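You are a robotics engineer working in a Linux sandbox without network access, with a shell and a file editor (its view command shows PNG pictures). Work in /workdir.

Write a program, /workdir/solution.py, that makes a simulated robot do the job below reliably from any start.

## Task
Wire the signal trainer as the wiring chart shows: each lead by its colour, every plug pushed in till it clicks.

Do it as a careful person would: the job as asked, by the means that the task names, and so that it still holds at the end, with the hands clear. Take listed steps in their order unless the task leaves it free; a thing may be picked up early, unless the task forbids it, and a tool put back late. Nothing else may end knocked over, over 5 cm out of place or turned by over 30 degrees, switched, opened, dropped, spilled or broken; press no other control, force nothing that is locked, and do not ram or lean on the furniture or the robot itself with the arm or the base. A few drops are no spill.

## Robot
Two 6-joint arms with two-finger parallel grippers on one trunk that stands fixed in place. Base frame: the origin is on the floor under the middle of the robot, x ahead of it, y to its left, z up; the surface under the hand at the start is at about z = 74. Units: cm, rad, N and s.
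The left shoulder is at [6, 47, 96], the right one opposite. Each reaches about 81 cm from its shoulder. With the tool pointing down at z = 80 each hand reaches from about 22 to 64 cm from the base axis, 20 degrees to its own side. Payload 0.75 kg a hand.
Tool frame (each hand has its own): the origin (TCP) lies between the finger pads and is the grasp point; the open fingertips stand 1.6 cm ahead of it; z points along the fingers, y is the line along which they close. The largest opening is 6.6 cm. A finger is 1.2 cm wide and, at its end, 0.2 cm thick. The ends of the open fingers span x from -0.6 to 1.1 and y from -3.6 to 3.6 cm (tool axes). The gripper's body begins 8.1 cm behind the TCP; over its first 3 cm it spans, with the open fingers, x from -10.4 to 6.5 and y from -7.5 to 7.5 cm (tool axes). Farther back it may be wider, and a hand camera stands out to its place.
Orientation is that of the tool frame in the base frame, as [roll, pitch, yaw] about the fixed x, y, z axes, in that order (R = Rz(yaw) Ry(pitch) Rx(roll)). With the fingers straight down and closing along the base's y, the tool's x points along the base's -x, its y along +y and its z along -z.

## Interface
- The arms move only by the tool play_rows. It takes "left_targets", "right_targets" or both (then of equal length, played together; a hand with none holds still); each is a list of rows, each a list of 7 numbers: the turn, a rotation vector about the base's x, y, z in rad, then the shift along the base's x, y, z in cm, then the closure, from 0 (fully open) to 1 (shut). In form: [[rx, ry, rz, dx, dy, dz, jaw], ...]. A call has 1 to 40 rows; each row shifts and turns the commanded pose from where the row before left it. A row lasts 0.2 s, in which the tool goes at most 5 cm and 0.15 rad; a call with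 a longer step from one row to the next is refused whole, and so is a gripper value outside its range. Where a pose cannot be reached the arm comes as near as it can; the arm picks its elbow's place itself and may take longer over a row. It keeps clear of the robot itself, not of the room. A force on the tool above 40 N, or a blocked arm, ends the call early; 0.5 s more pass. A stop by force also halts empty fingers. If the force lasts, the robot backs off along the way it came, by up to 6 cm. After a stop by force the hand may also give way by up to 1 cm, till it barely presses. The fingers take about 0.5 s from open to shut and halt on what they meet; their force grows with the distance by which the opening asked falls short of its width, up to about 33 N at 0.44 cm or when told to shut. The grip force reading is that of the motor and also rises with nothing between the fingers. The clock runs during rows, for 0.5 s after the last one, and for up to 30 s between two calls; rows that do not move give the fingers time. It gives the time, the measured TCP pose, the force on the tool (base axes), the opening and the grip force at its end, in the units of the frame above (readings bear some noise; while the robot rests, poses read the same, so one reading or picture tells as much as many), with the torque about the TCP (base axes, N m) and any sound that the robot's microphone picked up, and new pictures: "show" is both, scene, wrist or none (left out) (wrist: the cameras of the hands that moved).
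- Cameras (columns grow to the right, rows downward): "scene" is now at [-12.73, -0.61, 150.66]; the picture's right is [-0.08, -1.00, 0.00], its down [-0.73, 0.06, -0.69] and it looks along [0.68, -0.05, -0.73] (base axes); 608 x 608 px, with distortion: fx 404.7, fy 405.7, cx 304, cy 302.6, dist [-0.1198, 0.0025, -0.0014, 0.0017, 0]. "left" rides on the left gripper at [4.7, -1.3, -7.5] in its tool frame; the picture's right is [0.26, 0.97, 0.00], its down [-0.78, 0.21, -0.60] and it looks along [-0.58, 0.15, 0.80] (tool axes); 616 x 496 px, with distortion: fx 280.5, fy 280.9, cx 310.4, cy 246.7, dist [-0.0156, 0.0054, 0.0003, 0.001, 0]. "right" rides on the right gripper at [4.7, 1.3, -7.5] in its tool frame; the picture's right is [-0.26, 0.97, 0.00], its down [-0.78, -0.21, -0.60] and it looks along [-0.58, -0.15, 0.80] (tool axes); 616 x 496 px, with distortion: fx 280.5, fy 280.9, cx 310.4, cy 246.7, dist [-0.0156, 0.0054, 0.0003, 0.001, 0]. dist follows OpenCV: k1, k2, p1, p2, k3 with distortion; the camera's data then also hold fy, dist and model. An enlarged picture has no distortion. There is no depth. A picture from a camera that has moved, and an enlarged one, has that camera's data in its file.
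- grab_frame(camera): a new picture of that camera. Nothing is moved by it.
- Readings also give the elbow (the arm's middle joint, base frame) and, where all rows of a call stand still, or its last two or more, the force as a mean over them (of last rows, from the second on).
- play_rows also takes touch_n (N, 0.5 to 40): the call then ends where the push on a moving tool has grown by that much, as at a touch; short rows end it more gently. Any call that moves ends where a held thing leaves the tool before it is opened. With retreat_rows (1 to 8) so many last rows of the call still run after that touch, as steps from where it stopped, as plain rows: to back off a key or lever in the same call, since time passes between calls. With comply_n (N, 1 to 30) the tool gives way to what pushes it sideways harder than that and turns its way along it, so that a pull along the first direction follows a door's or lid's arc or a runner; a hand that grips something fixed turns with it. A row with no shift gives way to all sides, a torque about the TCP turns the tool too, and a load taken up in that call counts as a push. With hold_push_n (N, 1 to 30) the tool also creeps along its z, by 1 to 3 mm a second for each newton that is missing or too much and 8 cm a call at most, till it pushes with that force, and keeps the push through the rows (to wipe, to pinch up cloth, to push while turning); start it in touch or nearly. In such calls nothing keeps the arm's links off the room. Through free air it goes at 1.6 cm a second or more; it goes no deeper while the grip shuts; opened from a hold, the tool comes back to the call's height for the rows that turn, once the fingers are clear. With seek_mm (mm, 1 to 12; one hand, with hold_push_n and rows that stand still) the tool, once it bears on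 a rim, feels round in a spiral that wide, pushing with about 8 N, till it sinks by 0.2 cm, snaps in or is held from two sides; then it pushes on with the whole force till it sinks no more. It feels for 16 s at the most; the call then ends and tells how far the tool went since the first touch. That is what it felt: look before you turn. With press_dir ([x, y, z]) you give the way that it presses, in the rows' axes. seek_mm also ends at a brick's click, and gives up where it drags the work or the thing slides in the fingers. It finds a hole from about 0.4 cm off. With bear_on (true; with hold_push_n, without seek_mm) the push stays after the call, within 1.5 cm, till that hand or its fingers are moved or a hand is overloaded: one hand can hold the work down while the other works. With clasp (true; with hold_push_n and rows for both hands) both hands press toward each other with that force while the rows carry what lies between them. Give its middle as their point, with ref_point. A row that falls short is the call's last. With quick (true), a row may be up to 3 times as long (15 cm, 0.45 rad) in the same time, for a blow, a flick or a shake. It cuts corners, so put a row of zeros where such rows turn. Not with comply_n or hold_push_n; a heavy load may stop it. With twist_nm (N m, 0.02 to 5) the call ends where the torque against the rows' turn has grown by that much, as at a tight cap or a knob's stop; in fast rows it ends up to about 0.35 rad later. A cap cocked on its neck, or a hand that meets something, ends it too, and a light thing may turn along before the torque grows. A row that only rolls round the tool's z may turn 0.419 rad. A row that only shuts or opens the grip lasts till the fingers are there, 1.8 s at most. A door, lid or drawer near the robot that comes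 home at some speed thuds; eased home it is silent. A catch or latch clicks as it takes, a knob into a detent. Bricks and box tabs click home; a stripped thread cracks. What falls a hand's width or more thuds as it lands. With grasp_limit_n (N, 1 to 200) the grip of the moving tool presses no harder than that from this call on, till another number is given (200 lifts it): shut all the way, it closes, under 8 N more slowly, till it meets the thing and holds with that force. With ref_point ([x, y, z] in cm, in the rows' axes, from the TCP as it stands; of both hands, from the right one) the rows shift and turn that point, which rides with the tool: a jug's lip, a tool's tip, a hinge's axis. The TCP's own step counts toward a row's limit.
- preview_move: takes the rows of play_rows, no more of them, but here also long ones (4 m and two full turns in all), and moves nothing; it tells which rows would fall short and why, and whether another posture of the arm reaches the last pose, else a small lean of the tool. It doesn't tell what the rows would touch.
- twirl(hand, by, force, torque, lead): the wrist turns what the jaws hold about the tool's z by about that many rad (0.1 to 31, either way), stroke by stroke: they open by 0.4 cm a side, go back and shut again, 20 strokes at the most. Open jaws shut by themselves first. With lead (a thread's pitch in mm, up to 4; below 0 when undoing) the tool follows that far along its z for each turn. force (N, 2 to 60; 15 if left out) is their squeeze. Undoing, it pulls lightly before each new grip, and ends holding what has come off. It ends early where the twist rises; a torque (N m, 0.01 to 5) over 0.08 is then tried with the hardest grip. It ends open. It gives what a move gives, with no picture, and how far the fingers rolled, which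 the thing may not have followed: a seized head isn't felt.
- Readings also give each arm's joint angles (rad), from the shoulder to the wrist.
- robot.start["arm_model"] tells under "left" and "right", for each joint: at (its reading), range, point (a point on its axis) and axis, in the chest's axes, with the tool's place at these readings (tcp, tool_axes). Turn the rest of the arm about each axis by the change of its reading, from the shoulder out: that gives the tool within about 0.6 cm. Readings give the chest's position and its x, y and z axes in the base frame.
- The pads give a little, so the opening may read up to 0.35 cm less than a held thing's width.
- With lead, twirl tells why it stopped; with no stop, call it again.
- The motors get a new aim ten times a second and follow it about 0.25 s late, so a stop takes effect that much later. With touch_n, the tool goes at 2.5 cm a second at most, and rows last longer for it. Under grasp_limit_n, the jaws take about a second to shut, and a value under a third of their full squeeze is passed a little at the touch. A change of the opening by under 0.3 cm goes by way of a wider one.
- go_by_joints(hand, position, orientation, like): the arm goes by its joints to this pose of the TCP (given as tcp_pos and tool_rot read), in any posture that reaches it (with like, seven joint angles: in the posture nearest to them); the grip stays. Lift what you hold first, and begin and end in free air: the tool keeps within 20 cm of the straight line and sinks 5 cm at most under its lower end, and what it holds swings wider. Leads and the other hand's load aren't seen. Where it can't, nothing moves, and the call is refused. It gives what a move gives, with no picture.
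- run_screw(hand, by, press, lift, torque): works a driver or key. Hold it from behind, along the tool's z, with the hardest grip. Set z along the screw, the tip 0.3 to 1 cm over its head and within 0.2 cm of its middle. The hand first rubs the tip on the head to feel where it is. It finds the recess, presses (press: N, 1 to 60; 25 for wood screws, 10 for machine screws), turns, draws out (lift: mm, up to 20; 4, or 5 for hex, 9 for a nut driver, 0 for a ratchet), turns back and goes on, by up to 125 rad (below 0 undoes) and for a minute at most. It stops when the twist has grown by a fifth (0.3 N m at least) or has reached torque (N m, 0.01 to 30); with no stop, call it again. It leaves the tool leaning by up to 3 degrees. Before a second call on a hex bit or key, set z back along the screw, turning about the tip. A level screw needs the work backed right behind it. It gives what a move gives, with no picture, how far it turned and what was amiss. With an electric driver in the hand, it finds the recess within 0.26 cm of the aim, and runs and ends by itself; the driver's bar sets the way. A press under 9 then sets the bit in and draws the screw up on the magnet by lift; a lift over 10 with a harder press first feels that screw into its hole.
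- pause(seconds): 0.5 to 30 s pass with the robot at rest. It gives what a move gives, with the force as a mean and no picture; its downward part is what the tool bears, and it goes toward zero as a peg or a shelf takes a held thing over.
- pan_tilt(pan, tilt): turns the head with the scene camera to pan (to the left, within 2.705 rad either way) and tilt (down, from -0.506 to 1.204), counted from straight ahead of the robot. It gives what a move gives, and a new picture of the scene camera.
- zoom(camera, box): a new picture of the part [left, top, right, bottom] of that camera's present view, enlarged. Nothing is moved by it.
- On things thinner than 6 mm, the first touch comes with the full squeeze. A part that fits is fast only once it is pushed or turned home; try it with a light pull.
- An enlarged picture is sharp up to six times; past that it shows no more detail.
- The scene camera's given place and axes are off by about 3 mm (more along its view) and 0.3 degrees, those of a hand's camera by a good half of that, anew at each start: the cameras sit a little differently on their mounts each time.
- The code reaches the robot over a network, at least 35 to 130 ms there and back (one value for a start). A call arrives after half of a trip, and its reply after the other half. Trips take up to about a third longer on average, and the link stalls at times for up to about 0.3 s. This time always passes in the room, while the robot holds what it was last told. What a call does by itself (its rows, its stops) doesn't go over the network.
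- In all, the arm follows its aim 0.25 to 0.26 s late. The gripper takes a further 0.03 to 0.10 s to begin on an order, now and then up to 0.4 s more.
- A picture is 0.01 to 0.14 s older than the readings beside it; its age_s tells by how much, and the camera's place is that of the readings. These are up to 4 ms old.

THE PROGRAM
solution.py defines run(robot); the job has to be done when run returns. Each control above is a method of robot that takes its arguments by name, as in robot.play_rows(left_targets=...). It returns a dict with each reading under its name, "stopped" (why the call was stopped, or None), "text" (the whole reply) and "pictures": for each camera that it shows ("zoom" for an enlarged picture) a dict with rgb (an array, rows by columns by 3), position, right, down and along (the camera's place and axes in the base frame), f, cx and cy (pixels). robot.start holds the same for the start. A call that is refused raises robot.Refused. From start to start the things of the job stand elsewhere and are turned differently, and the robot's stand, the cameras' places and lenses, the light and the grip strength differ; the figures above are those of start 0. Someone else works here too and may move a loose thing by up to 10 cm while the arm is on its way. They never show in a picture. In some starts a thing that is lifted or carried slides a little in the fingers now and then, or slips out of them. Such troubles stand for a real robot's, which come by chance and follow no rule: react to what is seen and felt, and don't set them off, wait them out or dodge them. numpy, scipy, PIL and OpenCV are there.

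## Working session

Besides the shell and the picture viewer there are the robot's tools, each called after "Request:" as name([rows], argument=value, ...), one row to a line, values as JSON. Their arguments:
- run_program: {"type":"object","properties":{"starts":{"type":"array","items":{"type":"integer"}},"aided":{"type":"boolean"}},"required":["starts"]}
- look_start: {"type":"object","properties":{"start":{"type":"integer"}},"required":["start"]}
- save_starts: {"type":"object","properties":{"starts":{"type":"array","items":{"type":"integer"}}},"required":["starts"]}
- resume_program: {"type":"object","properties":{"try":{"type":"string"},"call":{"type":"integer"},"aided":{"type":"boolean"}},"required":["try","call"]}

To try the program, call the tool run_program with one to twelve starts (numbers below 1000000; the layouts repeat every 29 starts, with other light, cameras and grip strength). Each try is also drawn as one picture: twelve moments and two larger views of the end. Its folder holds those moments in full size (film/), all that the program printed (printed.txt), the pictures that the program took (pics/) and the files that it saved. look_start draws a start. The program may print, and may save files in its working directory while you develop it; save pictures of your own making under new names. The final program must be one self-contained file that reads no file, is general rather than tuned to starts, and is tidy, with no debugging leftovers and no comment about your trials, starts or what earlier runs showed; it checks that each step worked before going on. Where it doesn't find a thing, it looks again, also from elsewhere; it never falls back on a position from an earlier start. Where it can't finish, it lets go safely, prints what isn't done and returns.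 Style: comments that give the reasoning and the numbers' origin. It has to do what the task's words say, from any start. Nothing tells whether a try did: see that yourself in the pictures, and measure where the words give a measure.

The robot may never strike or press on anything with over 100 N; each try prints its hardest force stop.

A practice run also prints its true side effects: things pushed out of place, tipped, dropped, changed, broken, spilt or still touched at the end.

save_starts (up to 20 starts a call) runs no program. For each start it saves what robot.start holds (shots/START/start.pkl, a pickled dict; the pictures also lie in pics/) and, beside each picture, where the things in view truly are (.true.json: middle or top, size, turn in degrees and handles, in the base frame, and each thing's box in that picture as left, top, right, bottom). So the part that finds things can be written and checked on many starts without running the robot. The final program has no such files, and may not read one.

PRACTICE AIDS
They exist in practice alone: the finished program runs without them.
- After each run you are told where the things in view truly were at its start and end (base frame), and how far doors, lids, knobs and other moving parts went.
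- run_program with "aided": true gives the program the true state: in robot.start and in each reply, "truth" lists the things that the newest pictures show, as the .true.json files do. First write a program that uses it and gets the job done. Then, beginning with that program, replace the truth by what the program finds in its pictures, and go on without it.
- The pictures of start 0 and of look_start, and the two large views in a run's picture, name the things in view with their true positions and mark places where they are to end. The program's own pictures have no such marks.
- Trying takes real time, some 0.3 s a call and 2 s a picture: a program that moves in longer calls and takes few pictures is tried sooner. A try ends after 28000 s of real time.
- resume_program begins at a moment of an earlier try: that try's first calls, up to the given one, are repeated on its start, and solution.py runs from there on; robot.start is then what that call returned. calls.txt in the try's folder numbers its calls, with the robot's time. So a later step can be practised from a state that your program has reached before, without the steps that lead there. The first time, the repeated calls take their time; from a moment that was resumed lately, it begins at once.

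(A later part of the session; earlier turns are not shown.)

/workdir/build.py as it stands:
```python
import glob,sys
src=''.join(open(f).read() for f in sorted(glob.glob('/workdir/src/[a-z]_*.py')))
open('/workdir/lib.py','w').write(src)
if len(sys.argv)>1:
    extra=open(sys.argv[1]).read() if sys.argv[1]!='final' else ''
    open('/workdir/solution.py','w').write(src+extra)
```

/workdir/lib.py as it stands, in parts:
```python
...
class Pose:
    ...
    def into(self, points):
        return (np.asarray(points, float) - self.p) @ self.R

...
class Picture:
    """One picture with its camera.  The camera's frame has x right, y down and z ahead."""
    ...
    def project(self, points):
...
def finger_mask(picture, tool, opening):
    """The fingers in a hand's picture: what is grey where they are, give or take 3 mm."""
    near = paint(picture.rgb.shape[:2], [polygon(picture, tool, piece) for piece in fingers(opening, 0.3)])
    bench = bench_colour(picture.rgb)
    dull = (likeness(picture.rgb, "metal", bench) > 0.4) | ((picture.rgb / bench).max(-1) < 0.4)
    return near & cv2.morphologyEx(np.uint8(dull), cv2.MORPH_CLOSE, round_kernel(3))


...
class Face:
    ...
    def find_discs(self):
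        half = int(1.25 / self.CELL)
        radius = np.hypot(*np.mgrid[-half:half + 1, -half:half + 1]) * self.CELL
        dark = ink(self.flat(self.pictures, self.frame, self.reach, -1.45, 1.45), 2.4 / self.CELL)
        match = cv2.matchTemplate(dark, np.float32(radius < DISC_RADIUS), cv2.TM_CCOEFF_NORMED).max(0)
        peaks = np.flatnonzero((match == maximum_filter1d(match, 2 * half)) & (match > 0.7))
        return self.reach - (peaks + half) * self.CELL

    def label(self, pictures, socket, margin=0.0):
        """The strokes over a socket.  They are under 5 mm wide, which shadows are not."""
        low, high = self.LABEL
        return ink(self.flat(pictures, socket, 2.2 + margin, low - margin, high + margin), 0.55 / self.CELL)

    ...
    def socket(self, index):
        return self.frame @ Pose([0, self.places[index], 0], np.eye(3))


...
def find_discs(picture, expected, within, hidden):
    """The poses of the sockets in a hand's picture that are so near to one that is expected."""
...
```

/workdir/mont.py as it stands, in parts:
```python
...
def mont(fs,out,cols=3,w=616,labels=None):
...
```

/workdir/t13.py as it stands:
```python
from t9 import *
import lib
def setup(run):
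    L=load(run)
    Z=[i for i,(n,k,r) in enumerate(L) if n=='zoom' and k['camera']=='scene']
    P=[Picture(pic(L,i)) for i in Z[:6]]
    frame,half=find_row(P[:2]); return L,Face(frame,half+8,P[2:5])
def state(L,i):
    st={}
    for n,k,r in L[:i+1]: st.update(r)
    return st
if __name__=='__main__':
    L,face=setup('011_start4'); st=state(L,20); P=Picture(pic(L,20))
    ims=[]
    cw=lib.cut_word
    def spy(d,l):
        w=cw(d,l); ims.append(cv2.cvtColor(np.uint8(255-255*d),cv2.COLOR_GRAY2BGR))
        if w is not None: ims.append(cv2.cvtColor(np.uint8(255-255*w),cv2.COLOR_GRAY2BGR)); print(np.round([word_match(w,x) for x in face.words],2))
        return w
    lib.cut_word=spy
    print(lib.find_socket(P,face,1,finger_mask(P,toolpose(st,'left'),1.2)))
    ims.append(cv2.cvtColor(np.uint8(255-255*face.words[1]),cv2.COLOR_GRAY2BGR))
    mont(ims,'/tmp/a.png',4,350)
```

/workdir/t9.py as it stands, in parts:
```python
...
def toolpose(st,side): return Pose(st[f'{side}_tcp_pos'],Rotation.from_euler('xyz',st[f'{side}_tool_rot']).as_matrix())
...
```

View /tmp/b.png

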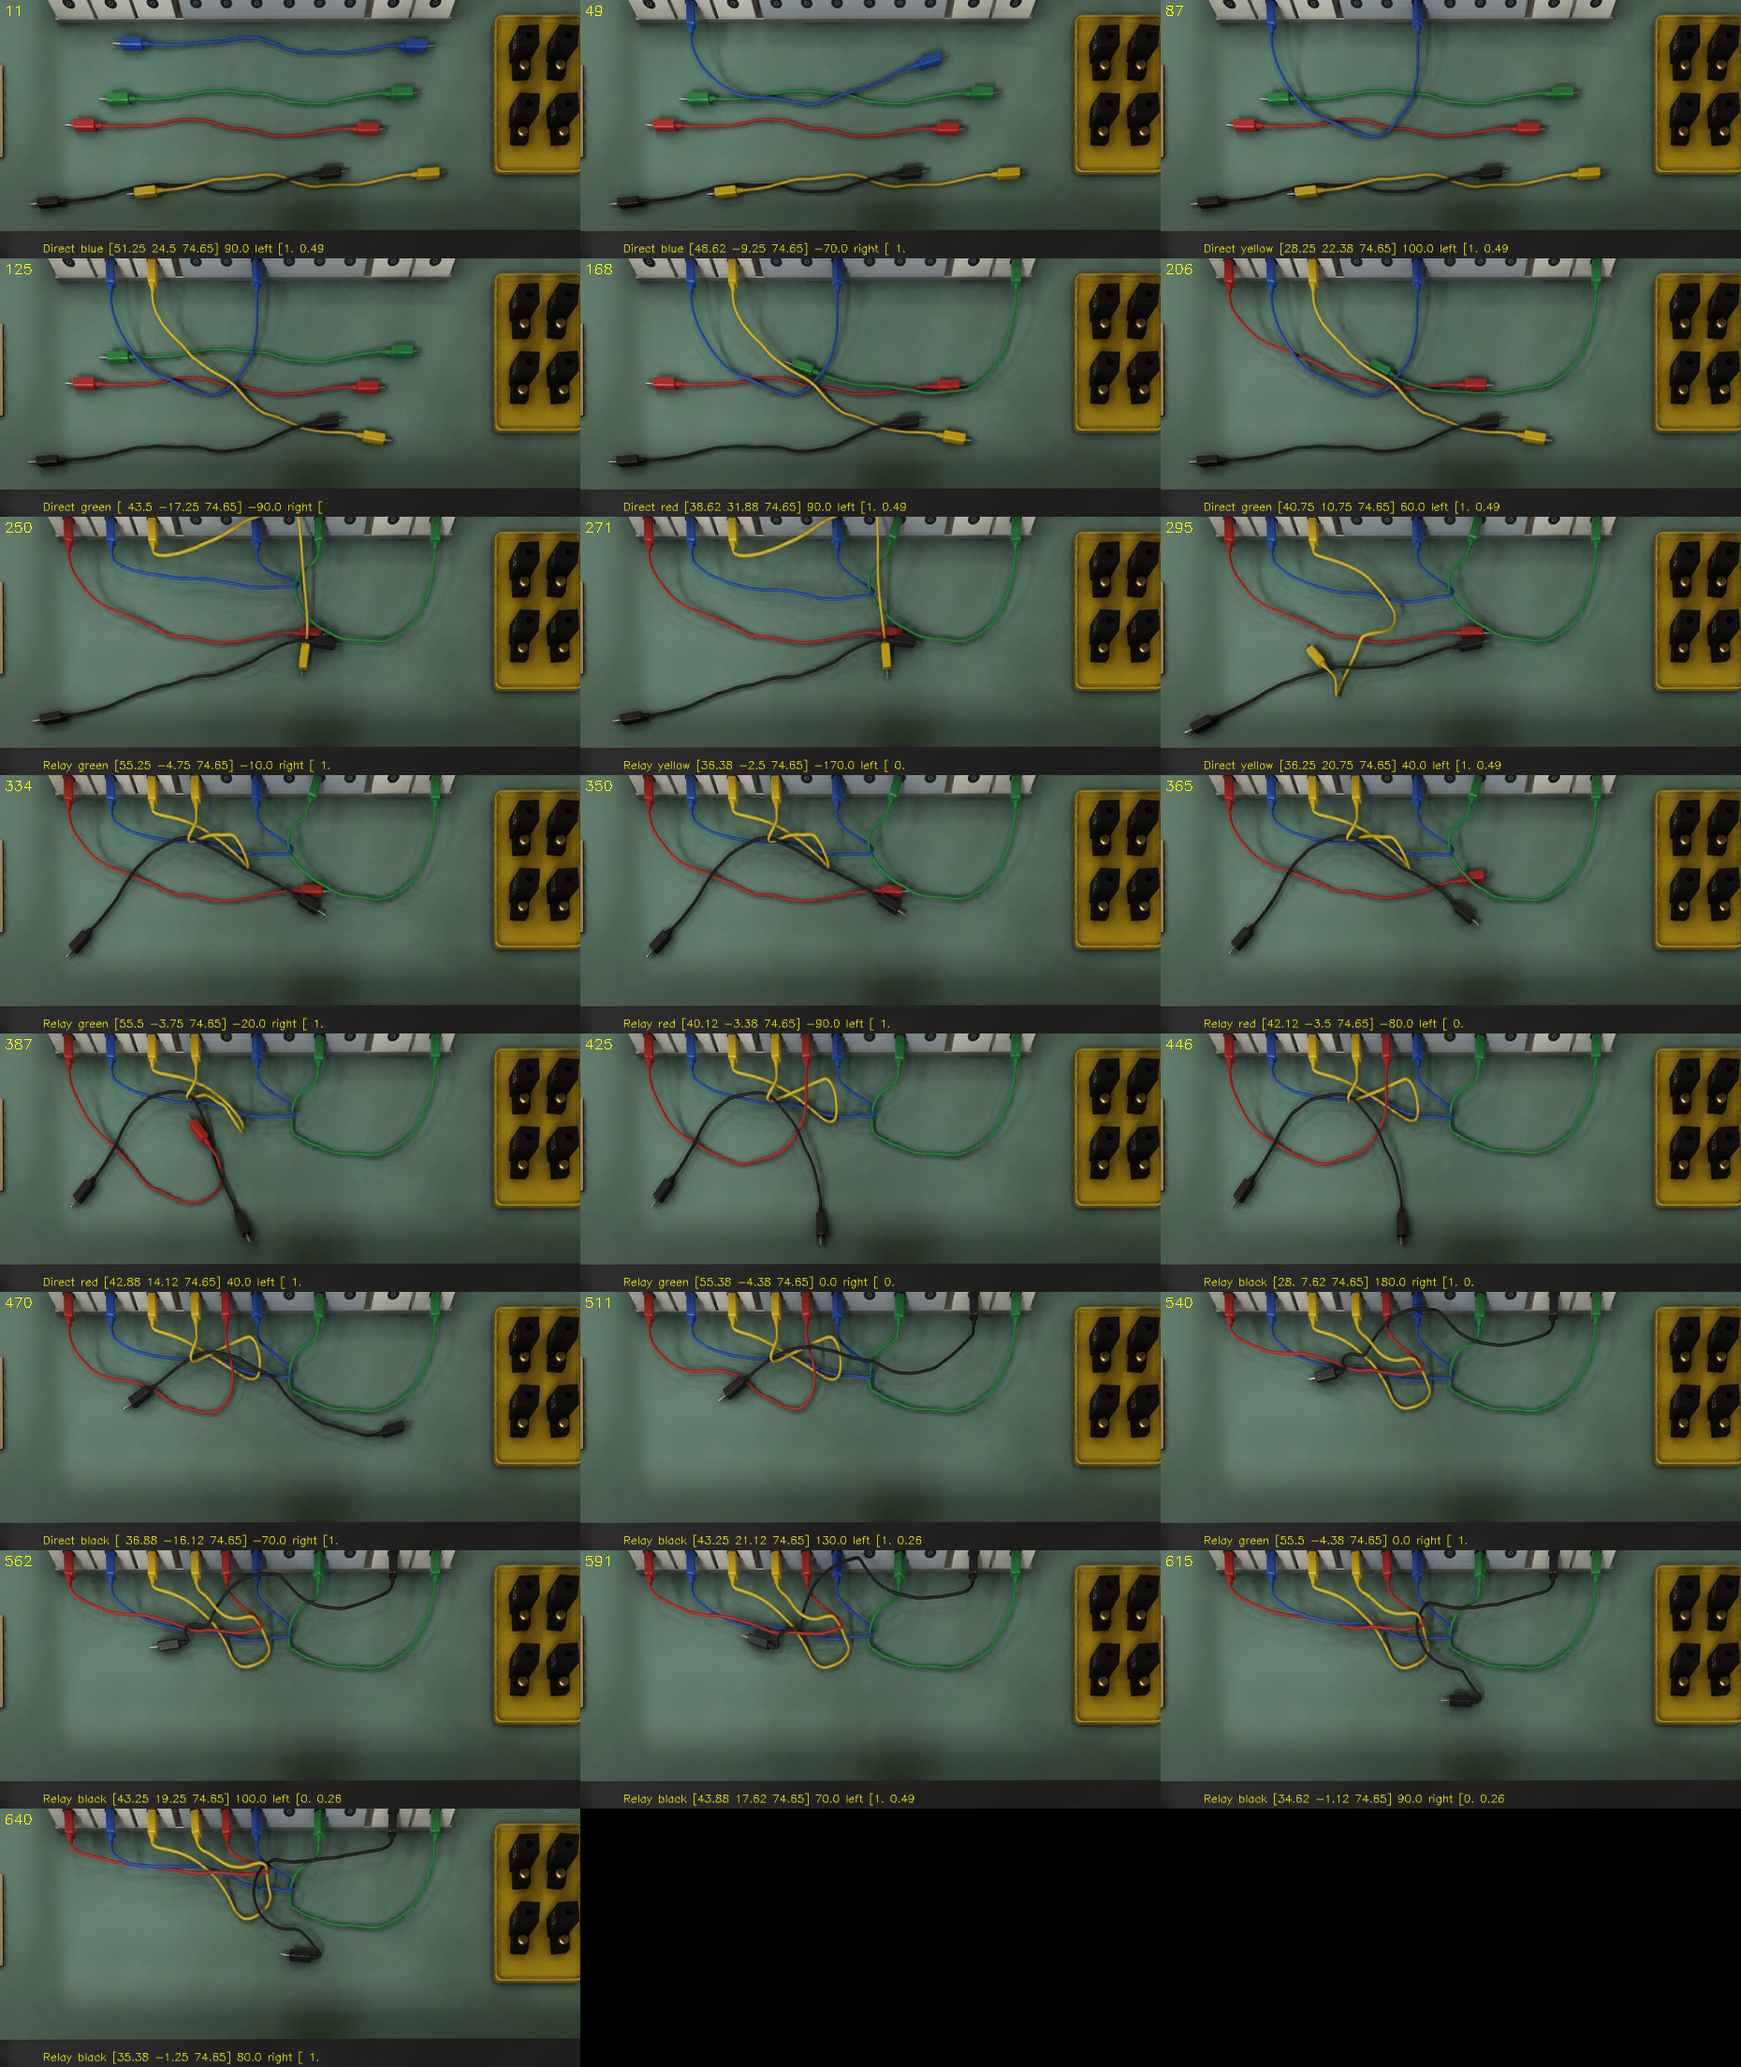

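View /tmp/a.png

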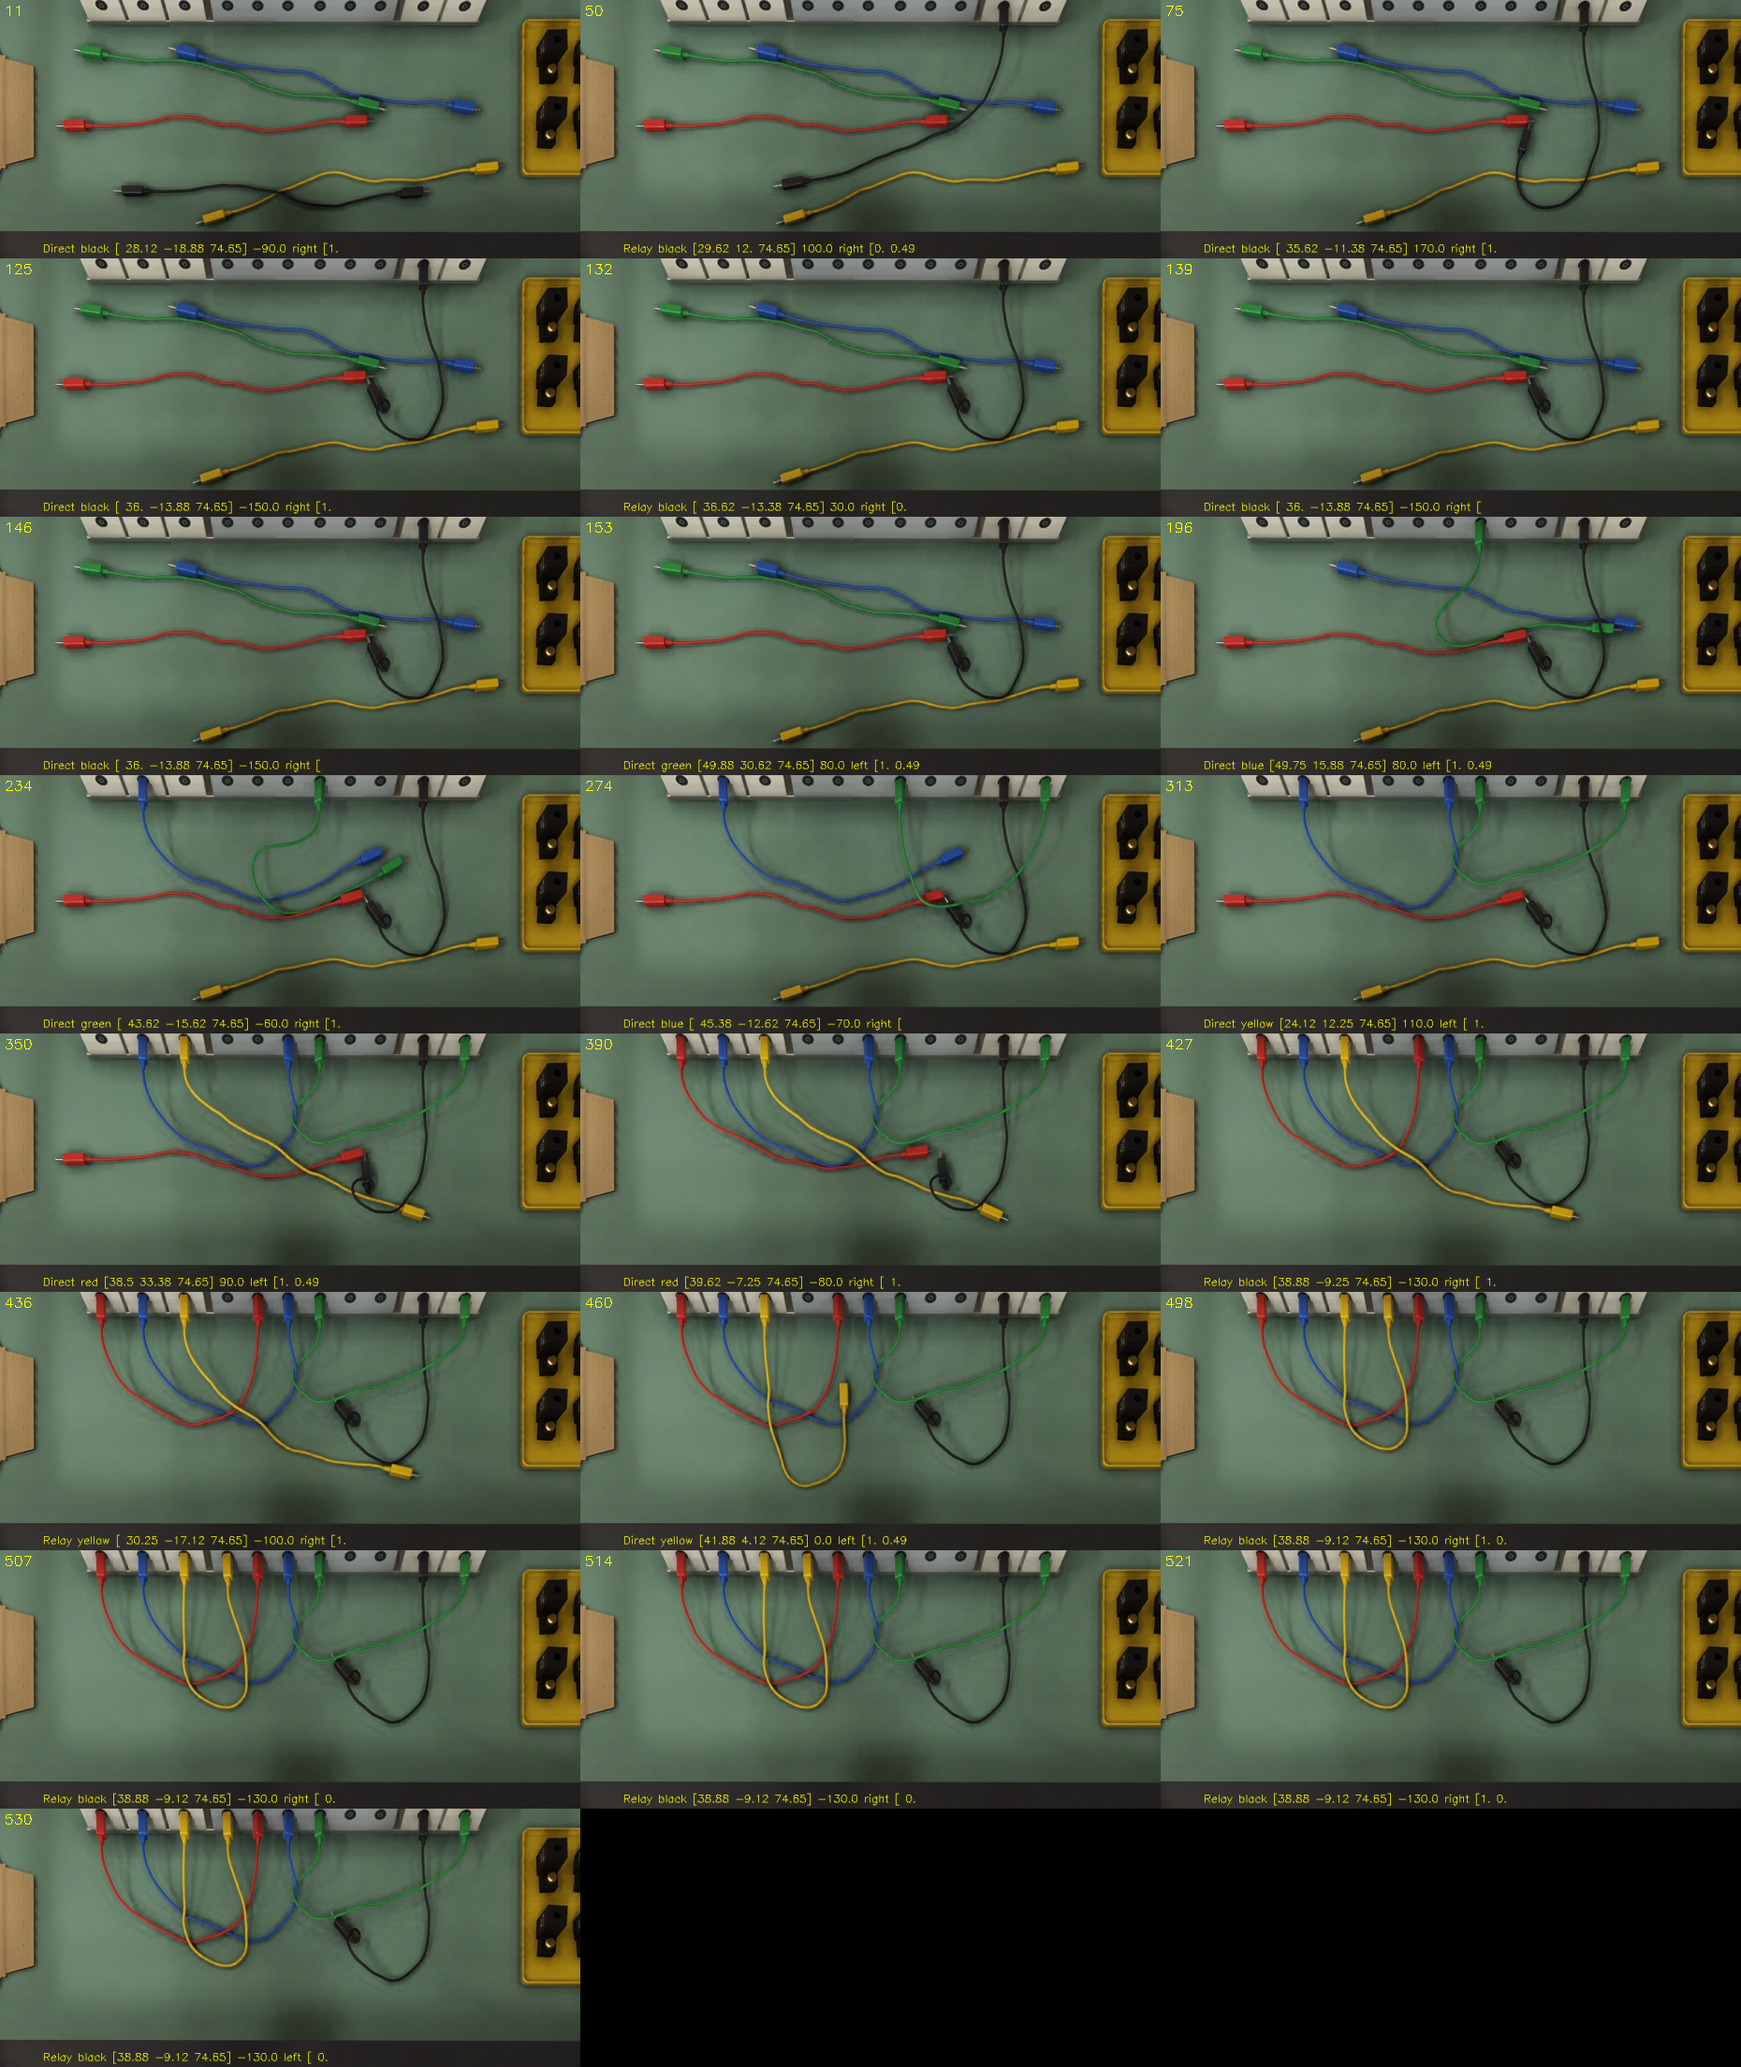

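```bash
cd /workdir; awk -F'[][]' '$2>=206 && $2<=250' runs/015_start8/trace.txt | cut -c1-200 | grep -v seated | head -50; echo; awk -F'[][]' '$2>=75 && $2<=112' runs/015_start6/trace.txt | cut -c1-200 | grep -v -E "seated|ask" | head -30; sed -n 1,200p src/d_trainer.py | sed -n '40,159p'
```

```text
[206] PLUGS red:0.79(38 -4 -90),0.43(38 2 100) yellow:0.95(30 -13 -100),0.46(54 -44 -110) green:0.68(41 11 60),0.42(38 1 -90) black:0.85(27 38 90),0.65(33 -6 -80),0.24(48 -49 10)
[206] PLAN Direct green [40.75 10.75 74.65] 60.0 left [1.   0.49 0.17 0.  ] cost 3.92 -0.08 6 0.35
[206]   travel left [38.88 11.01 84.57] [-5.58]
[208]   hover fit 0.62 [40.4  12.05 74.68] [ 1.8  1.7 58.5] 0.88
[210]   refit [-0.14 -0.34 -0.17  1.75 -0.29 -1.24] [ 3.5  1.5 57.3] 0.77
[212]   lower [-0.02  0.07  0.02] [-6.3  8.9  4.2]
[213]   lower [-0.01 -0.    0.1 ] [-0.1  0.   3.4]
[214]   lower [ 0.01 -0.06 -0.24] [-8.7 12.4  8.5]
[215]   lower [-0.   -0.04 -0.63] [-14.5  16.7  19.7]
[217]   refit [-0.08 -0.15 -0.01 -0.72 -3.23  0.45] [ 2.8 -1.8 57.6] 0.47
[217]   grasp miss [-0.2  -0.21 -0.58]
[218]   gripped 1.2
[219]   travel left [48.57  4.15 84.31] [-1.66]
[221]   socket [-1.75 -1.6   1.22 -0.   -2.4  -1.45]
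[223]   refit [ 0.04  0.03 -0.01 -2.51 -0.6   0.42] [-22.5  -3.4  -1.3] 0.56
[224]   found [ 1.3  -2.52 -2.15  0.    1.13 -2.03] tip [-3.38  2.2   3.65]
[226]   disc [-0.1  -0.07  0.07] 0.92 tip [-1.09  0.18  0.67] [-22.9  -0.    0.3]
[228]   disc [-0.   -0.01  0.08] 0.9 tip [-0.91 -0.19  0.24] [-22.7   0.1  -0.1]
[230]   disc [ 0.03  0.05 -0.02] 0.88 tip [-0.44 -0.15  0.39] [-22.7   0.   -0.1]
[232]   ask [-0.05  0.    0.22  0.5 ] [-0.19  0.02  0.2 ] [-11.8  16.2   3.6] 
[233]   ask [-0.05  0.    0.22  4.  ] [-0.11 -0.    0.17] [-9.   4.5  4. ] 
[234]   ask [-0.05  0.    0.14  4.  ] [-0.1  -0.07  0.15] [-4.8  1.   1.8] 
[235]   ask [-0.05  0.    0.06  4.  ] [-0.09 -0.11  0.14] [-6.4  3.8  2.9] 
[236]   ask [-0.05  0.   -0.02  4.  ] [-0.06 -0.12  0.08] [-7.7  5.6  2.6] 
[237]   ask [-0.05  0.   -0.1   4.  ] [-0.04 -0.11  0.06] [-10.5   7.5   3.4] 
[238]   ask [-0.05  0.   -0.18  4.  ] [ 0.03 -0.07 -0.07] [-16.3  15.4   3.5] 
[239]   ask [-0.05  0.   -0.26  4.  ] [ 0.08 -0.11 -0.08] [-11.2   9.9   2. ] 
[240]   ask [-0.05  0.   -0.34  4.  ] [ 0.08 -0.12 -0.07] [-11.5  10.2   2.8] 
[241]   ask [-0.05  0.   -0.42  4.  ] [ 0.18 -0.1  -0.09] [-15.   14.1   3.3] 
[242]   ask [ 0.6  -0.1  -0.09  3.  ] [ 0.65 -0.07 -0.09] [-20.2  18.8   4.5] 
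[243]   ask [ 0.9  -0.1  -0.09  3.  ] [ 0.78 -0.11 -0.12] [-22.4  24.    5.7] 
[244]   ask [ 1.2  -0.1  -0.09  8.  ] [ 1.28 -0.08 -0.14] [-26.9  21.5   3.3]  snap
[245]   ask [ 1.28 -0.1  -0.09  0.  ] [ 1.28 -0.04 -0.15] [-12.8  15.5   7.1]  snap
[247]   travel left [ 30.  42. 100.] [-1.69]
[250] PLUGS red:0.49(40 -3 -90),0.33(41 22 70) yellow:0.81(36 -2 170),0.46(54 -45 10) green:0.62(55 -5 -10),0.40(50 -22 -10) black:0.83(27 37 100),0.44(39 -6 -90),0.24(48 -49 10)
[250] PLAN Relay green [55.25 -4.75 74.65] -10.0 right [ 1.    0.49 -0.17 -2.7 ] cost 4.32 -0.18 [43.91 -7.4  74.65] -5.6 0.0
[250]   travel right [51.59 -5.87 84.5 ] [-3.04]

[75] PLUGS red:0.94(38 33 90),0.89(39 -10 -90),0.34(38 -2 100) blue:0.96(41 -27 -100),0.73(50 16 80),0.37(43 -9 -120) yellow:0.89(32 -30 -80),0.86(24 12 110),0.45(54 -48 20) green:0.92(50 31 80),0.69(
[75] PLAN Direct black [ 35.62 -11.38  74.65] 170.0 right [1.   0.49 0.   0.  ] cost 0.22 -3.78 8 0.0
[75]   travel right [ 36.32 -11.5   84.49] [-3.97]
[77]   hover fit 0.74 [ 35.52 -10.85  74.61] [ -0.1  -1.2 166.3] 0.8
[79]   refit [-0.21  0.22 -0.12  3.65  0.27  0.02] [  3.6  -1.  166.4] 0.53
[81]   lower [-0.07 -0.03  0.11] [-7.6 -7.9  4.3]
[82]   lower [0.01 0.18 0.13] [-4.1 -5.4  2.8]
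[83]   lower [-0.13  0.05 -0.19] [-9.5 -8.6  5.4]
[84]   lower [-0.19 -0.05 -0.57] [ -8.8 -11.5  14.1]
[86]   refit [-0.01  0.17  0.06  0.56  0.09 -0.1 ] [  4.1  -0.9 166.3] 0.44
[86]   grasp miss [ 0.15  0.24 -0.41]
[87]   gripped 1.21
[88]   travel right [ 47.73 -14.96  84.84] [-2.5]
[90]   socket [-0.51  0.01 -0.35 -0.    0.31  2.11]
[92]   refit [ 0.14 -0.09  0.03  3.2  -0.89 -1.3 ] [ 2.6 -0.4  0.9] 0.31
[93]   found [ 0.22 -0.1   0.02  0.    0.18 -0.13] tip [-2.83 -0.38  1.27]
[95]   disc [ 0.04 -0.05  0.03] 0.53 tip [-1.34  0.73  0.89] [ 3.6 -0.5  0.5]
[97]   disc [-0.   -0.01  0.  ] 0.51 tip [-1.17  0.56  0.44] [ 3.4 -0.3  0.8]
[99]   disc [-0.01  0.02  0.04] 0.41 tip [-0.69  0.5   0.02] [3.2 0.3 0.8]
[112] SETBACK the right hand was stopped: stopped in row 4 (right hand): the force on the tool passed its limit at 40 N (the readings are from after the stop); the commanded pose is now the measured o
        return None
    slope, offset = np.polyfit(row[:, 1], row[:, 0], 1)
    middle = (row[:, 1].min() + row[:, 1].max()) / 2
    frame = level_pose(slope * middle + offset, middle, SOCKET_HEIGHT, -np.arctan(slope))
    return frame, np.ptp(row[:, 1]) / 2


class Face:
    """The trainer's front as a flat picture, with its sockets and the label over each."""

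    CELL = 0.05
    LABEL = (1.1, 2.7)       # a label stands between these heights over its socket

    def __init__(self, frame, reach, pictures):
        self.frame, self.reach, self.pictures = frame, reach, pictures
        self.places = self.find_discs()
        self.labels = [self.label(pictures, self.socket(index)) for index in range(len(self.places))]
        self.words = [cut_word(label, 1) for label in self.labels]

    def flat(self, pictures, pose, reach, low, high):
        """The grey values of the face round a pose, laid out as one reads it."""
        y, z = np.meshgrid(-np.arange(-reach, reach, self.CELL), -np.arange(-high, -low, self.CELL))
        image = np.zeros(y.shape, np.float32)
        for picture in pictures:
            colours, shown = picture.sample(pose.out(np.stack([np.zeros_like(y), y, z], -1)))
            shown = shown.all(0) if len(pictures) > 1 else shown.any(0)
            image[:, shown] = grey(colours)[:, shown]
        return image

    def find_discs(self):
        half = int(1.25 / self.CELL)
        radius = np.hypot(*np.mgrid[-half:half + 1, -half:half + 1]) * self.CELL
        dark = ink(self.flat(self.pictures, self.frame, self.reach, -1.45, 1.45), 2.4 / self.CELL)
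        match = cv2.matchTemplate(dark, np.float32(radius < DISC_RADIUS), cv2.TM_CCOEFF_NORMED).max(0)
        peaks = np.flatnonzero((match == maximum_filter1d(match, 2 * half)) & (match > 0.7))
        return self.reach - (peaks + half) * self.CELL

    def label(self, pictures, socket, margin=0.0):
        """The strokes over a socket.  They are under 5 mm wide, which shadows are not."""
        low, high = self.LABEL
        return ink(self.flat(pictures, socket, 2.2 + margin, low - margin, high + margin), 0.55 / self.CELL)

    def identify(self, picture, socket):
        """Which socket this is by its label, or None."""
        seen = cv2.GaussianBlur(self.label([picture], socket, 0.3), (0, 0), 1)
        match = [cv2.matchTemplate(seen, label[:, 4:-4], cv2.TM_CCOEFF_NORMED).max() for label in self.labels]
        return int(np.argmax(match)) if max(match) > 0.5 else None

    def socket(self, index):
        return self.frame @ Pose([0, self.places[index], 0], np.eye(3))


def cut_word(darkness, hairline):
    """The word in a patch, stretched to one size.  Hairlines, and what touches the rim, are no letters."""
    size = np.array(darkness.shape[::-1])
    strokes = cv2.morphologyEx(darkness, cv2.MORPH_OPEN, round_kernel(hairline))
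    letters = [pixels for pixels in blobs(strokes > 0.55 * np.percentile(strokes, 97), 25)
               if pixels.min() > 0 and np.all(pixels.max(0) < size - 1) and np.ptp(pixels[:, 1]) > 0.2 * size[1]
               and len(pixels) > 1.2 * hairline * np.ptp(pixels[:, 1])]
    if not letters:
        return None
    (left, top), (right, bottom) = np.vstack(letters).min(0), np.vstack(letters).max(0) + 1
    return cv2.GaussianBlur(cv2.resize(darkness[top:bottom, left:right], (120, 32)), (0, 0), 1.5)


def word_match(a, b):
    if a is None or b is None:
        return 0.0
    return float(cv2.matchTemplate(np.pad(a, 2, mode="edge"), b, cv2.TM_CCOEFF_NORMED).max())


def chart_bars(picture, frame):
    """For each colour the two ends of the bar that stands for its lead on the chart."""
    scale = picture.focal[0] / 100
    paper = cv2.morphologyEx(picture.rgb, cv2.MORPH_CLOSE, round_kernel(3 * scale))
    _, saturation, value = hsv(paper)
    white = (saturation < 0.25) & (value > 0.6 * np.percentile(value, 95))
    # Seen against white paper, a bar is judged as if the bench had that paper's light.
    light = np.median(paper[white], axis=0) * BENCH_TINT * 0.8
    found = {}
    for colour in COLOURS:
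        mask = np.uint8((likeness(picture.rgb, colour, light) > 0.4) & white)
        if colour == "black":
            mask = cv2.morphologyEx(mask, cv2.MORPH_OPEN, round_kernel(0.4 * scale))
        for pixels in blobs(mask, 5 * scale):
            middle = pixels.mean(0)
            along = np.linalg.svd(pixels - middle, full_matrices=False)[2][0]
            along *= np.sign(along[0])
            reach, across = (pixels - middle) @ along, (pixels - middle) @ [along[1], -along[0]]
            behind = frame.into(picture.on_level([middle], TRAINER_TOP)[0])[0] > 5
            if behind and np.ptp(reach) > 8 * scale and np.ptp(reach) > 6 * np.ptp(across):
                found.setdefault(colour, []).append(middle + np.outer([reach.min(), reach.max()], along))

    # The bars stand one under the other, which other stripes on the wall do not.
    def stack(first):
        length = np.ptp(first[:, 0])
        return {colour: ends for colour in found for ends in found[colour]
                if np.all(abs(ends - first) < [0.2 * length, 1.2 * length])}

    return max((stack(ends) for colour in found for ends in found[colour]), key=len, default={})


def read_chart(picture, face):
    """For each colour the two sockets whose labels match the words at the ends of its bar."""
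    bars = chart_bars(picture, face.frame)
    if len(bars) < len(COLOURS) or len(face.places) < 2 * len(bars):
        return None
    order = sorted(bars, key=lambda colour: bars[colour][:, 1].mean())
    # The chart is laid flat with its bars 300 pixels long and 70 apart; a word's box takes up
    # 0.6 of that length beside each end and lies a little higher than the bar.
    flat = np.float32([[x, 70 * (k + 1)] for k in range(len(order)) for x in (200, 500)])
    warp, _ = cv2.findHomography(np.float32([bars[colour] for colour in order]).reshape(-1, 2), flat)
    chart = ink(cv2.warpPerspective(grey(picture.rgb), warp, (700, 420), borderMode=cv2.BORDER_REPLICATE), 31)
    words = [cut_word(chart[70 * k + 29:70 * k + 91, left:left + 180], 3)
             for k in range(len(order)) for left in (20, 500)]
    match = np.array([[word_match(word, label) for label in face.words] for word in words])
    _, sockets = linear_sum_assignment(-match)
    if np.any(match.argmax(1) != sockets) or match.max(1).min() < 0.6:
        return None
    return {colour: tuple(sockets[2 * k:2 * k + 2]) for k, colour in enumerate(order)}
```

```bash
cd /workdir; python3 build.py; cat > t28.py <<'E'
from t13 import *
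L,face=setup('015_start8')
ims=[np.ascontiguousarray(pic(L,i)['rgb'][...,::-1]) for i in (221,224,226)]
ims.append(cv2.cvtColor(np.uint8(255-255*np.clip(np.vstack([np.hstack(face.labels[:4]),np.hstack(face.labels[4:8]),np.hstack(face.labels[7:11])]),0,1)),cv2.COLOR_GRAY2BGR))
mont(ims,'/tmp/a.png',2,700)
st=state(L,221);P=Picture(pic(L,221))
exp=face.socket(6)
for d in find_discs(P,exp,4.5,finger_mask(P,toolpose(st,'left'),1.2)):
    seen = cv2.GaussianBlur(face.label([P], d, 0.3), (0, 0), 1)
    print(exp.into(d.p).round(2),np.round([cv2.matchTemplate(seen, label[:, 4:-4], cv2.TM_CCOEFF_NORMED).max() for label in face.labels],2),P.project(d.p))
E
python3 t28.py
```

```text
[-1.75 -1.6   1.22] [0.33 0.3  0.31 0.36 0.36 0.35 0.52 0.49 0.48 0.28 0.21] [341.04 358.55]
[-1.17  1.34  0.22] [0.41 0.36 0.32 0.35 0.32 0.29 0.61 0.57 0.57 0.32 0.3 ] [232.57 294.94]
```

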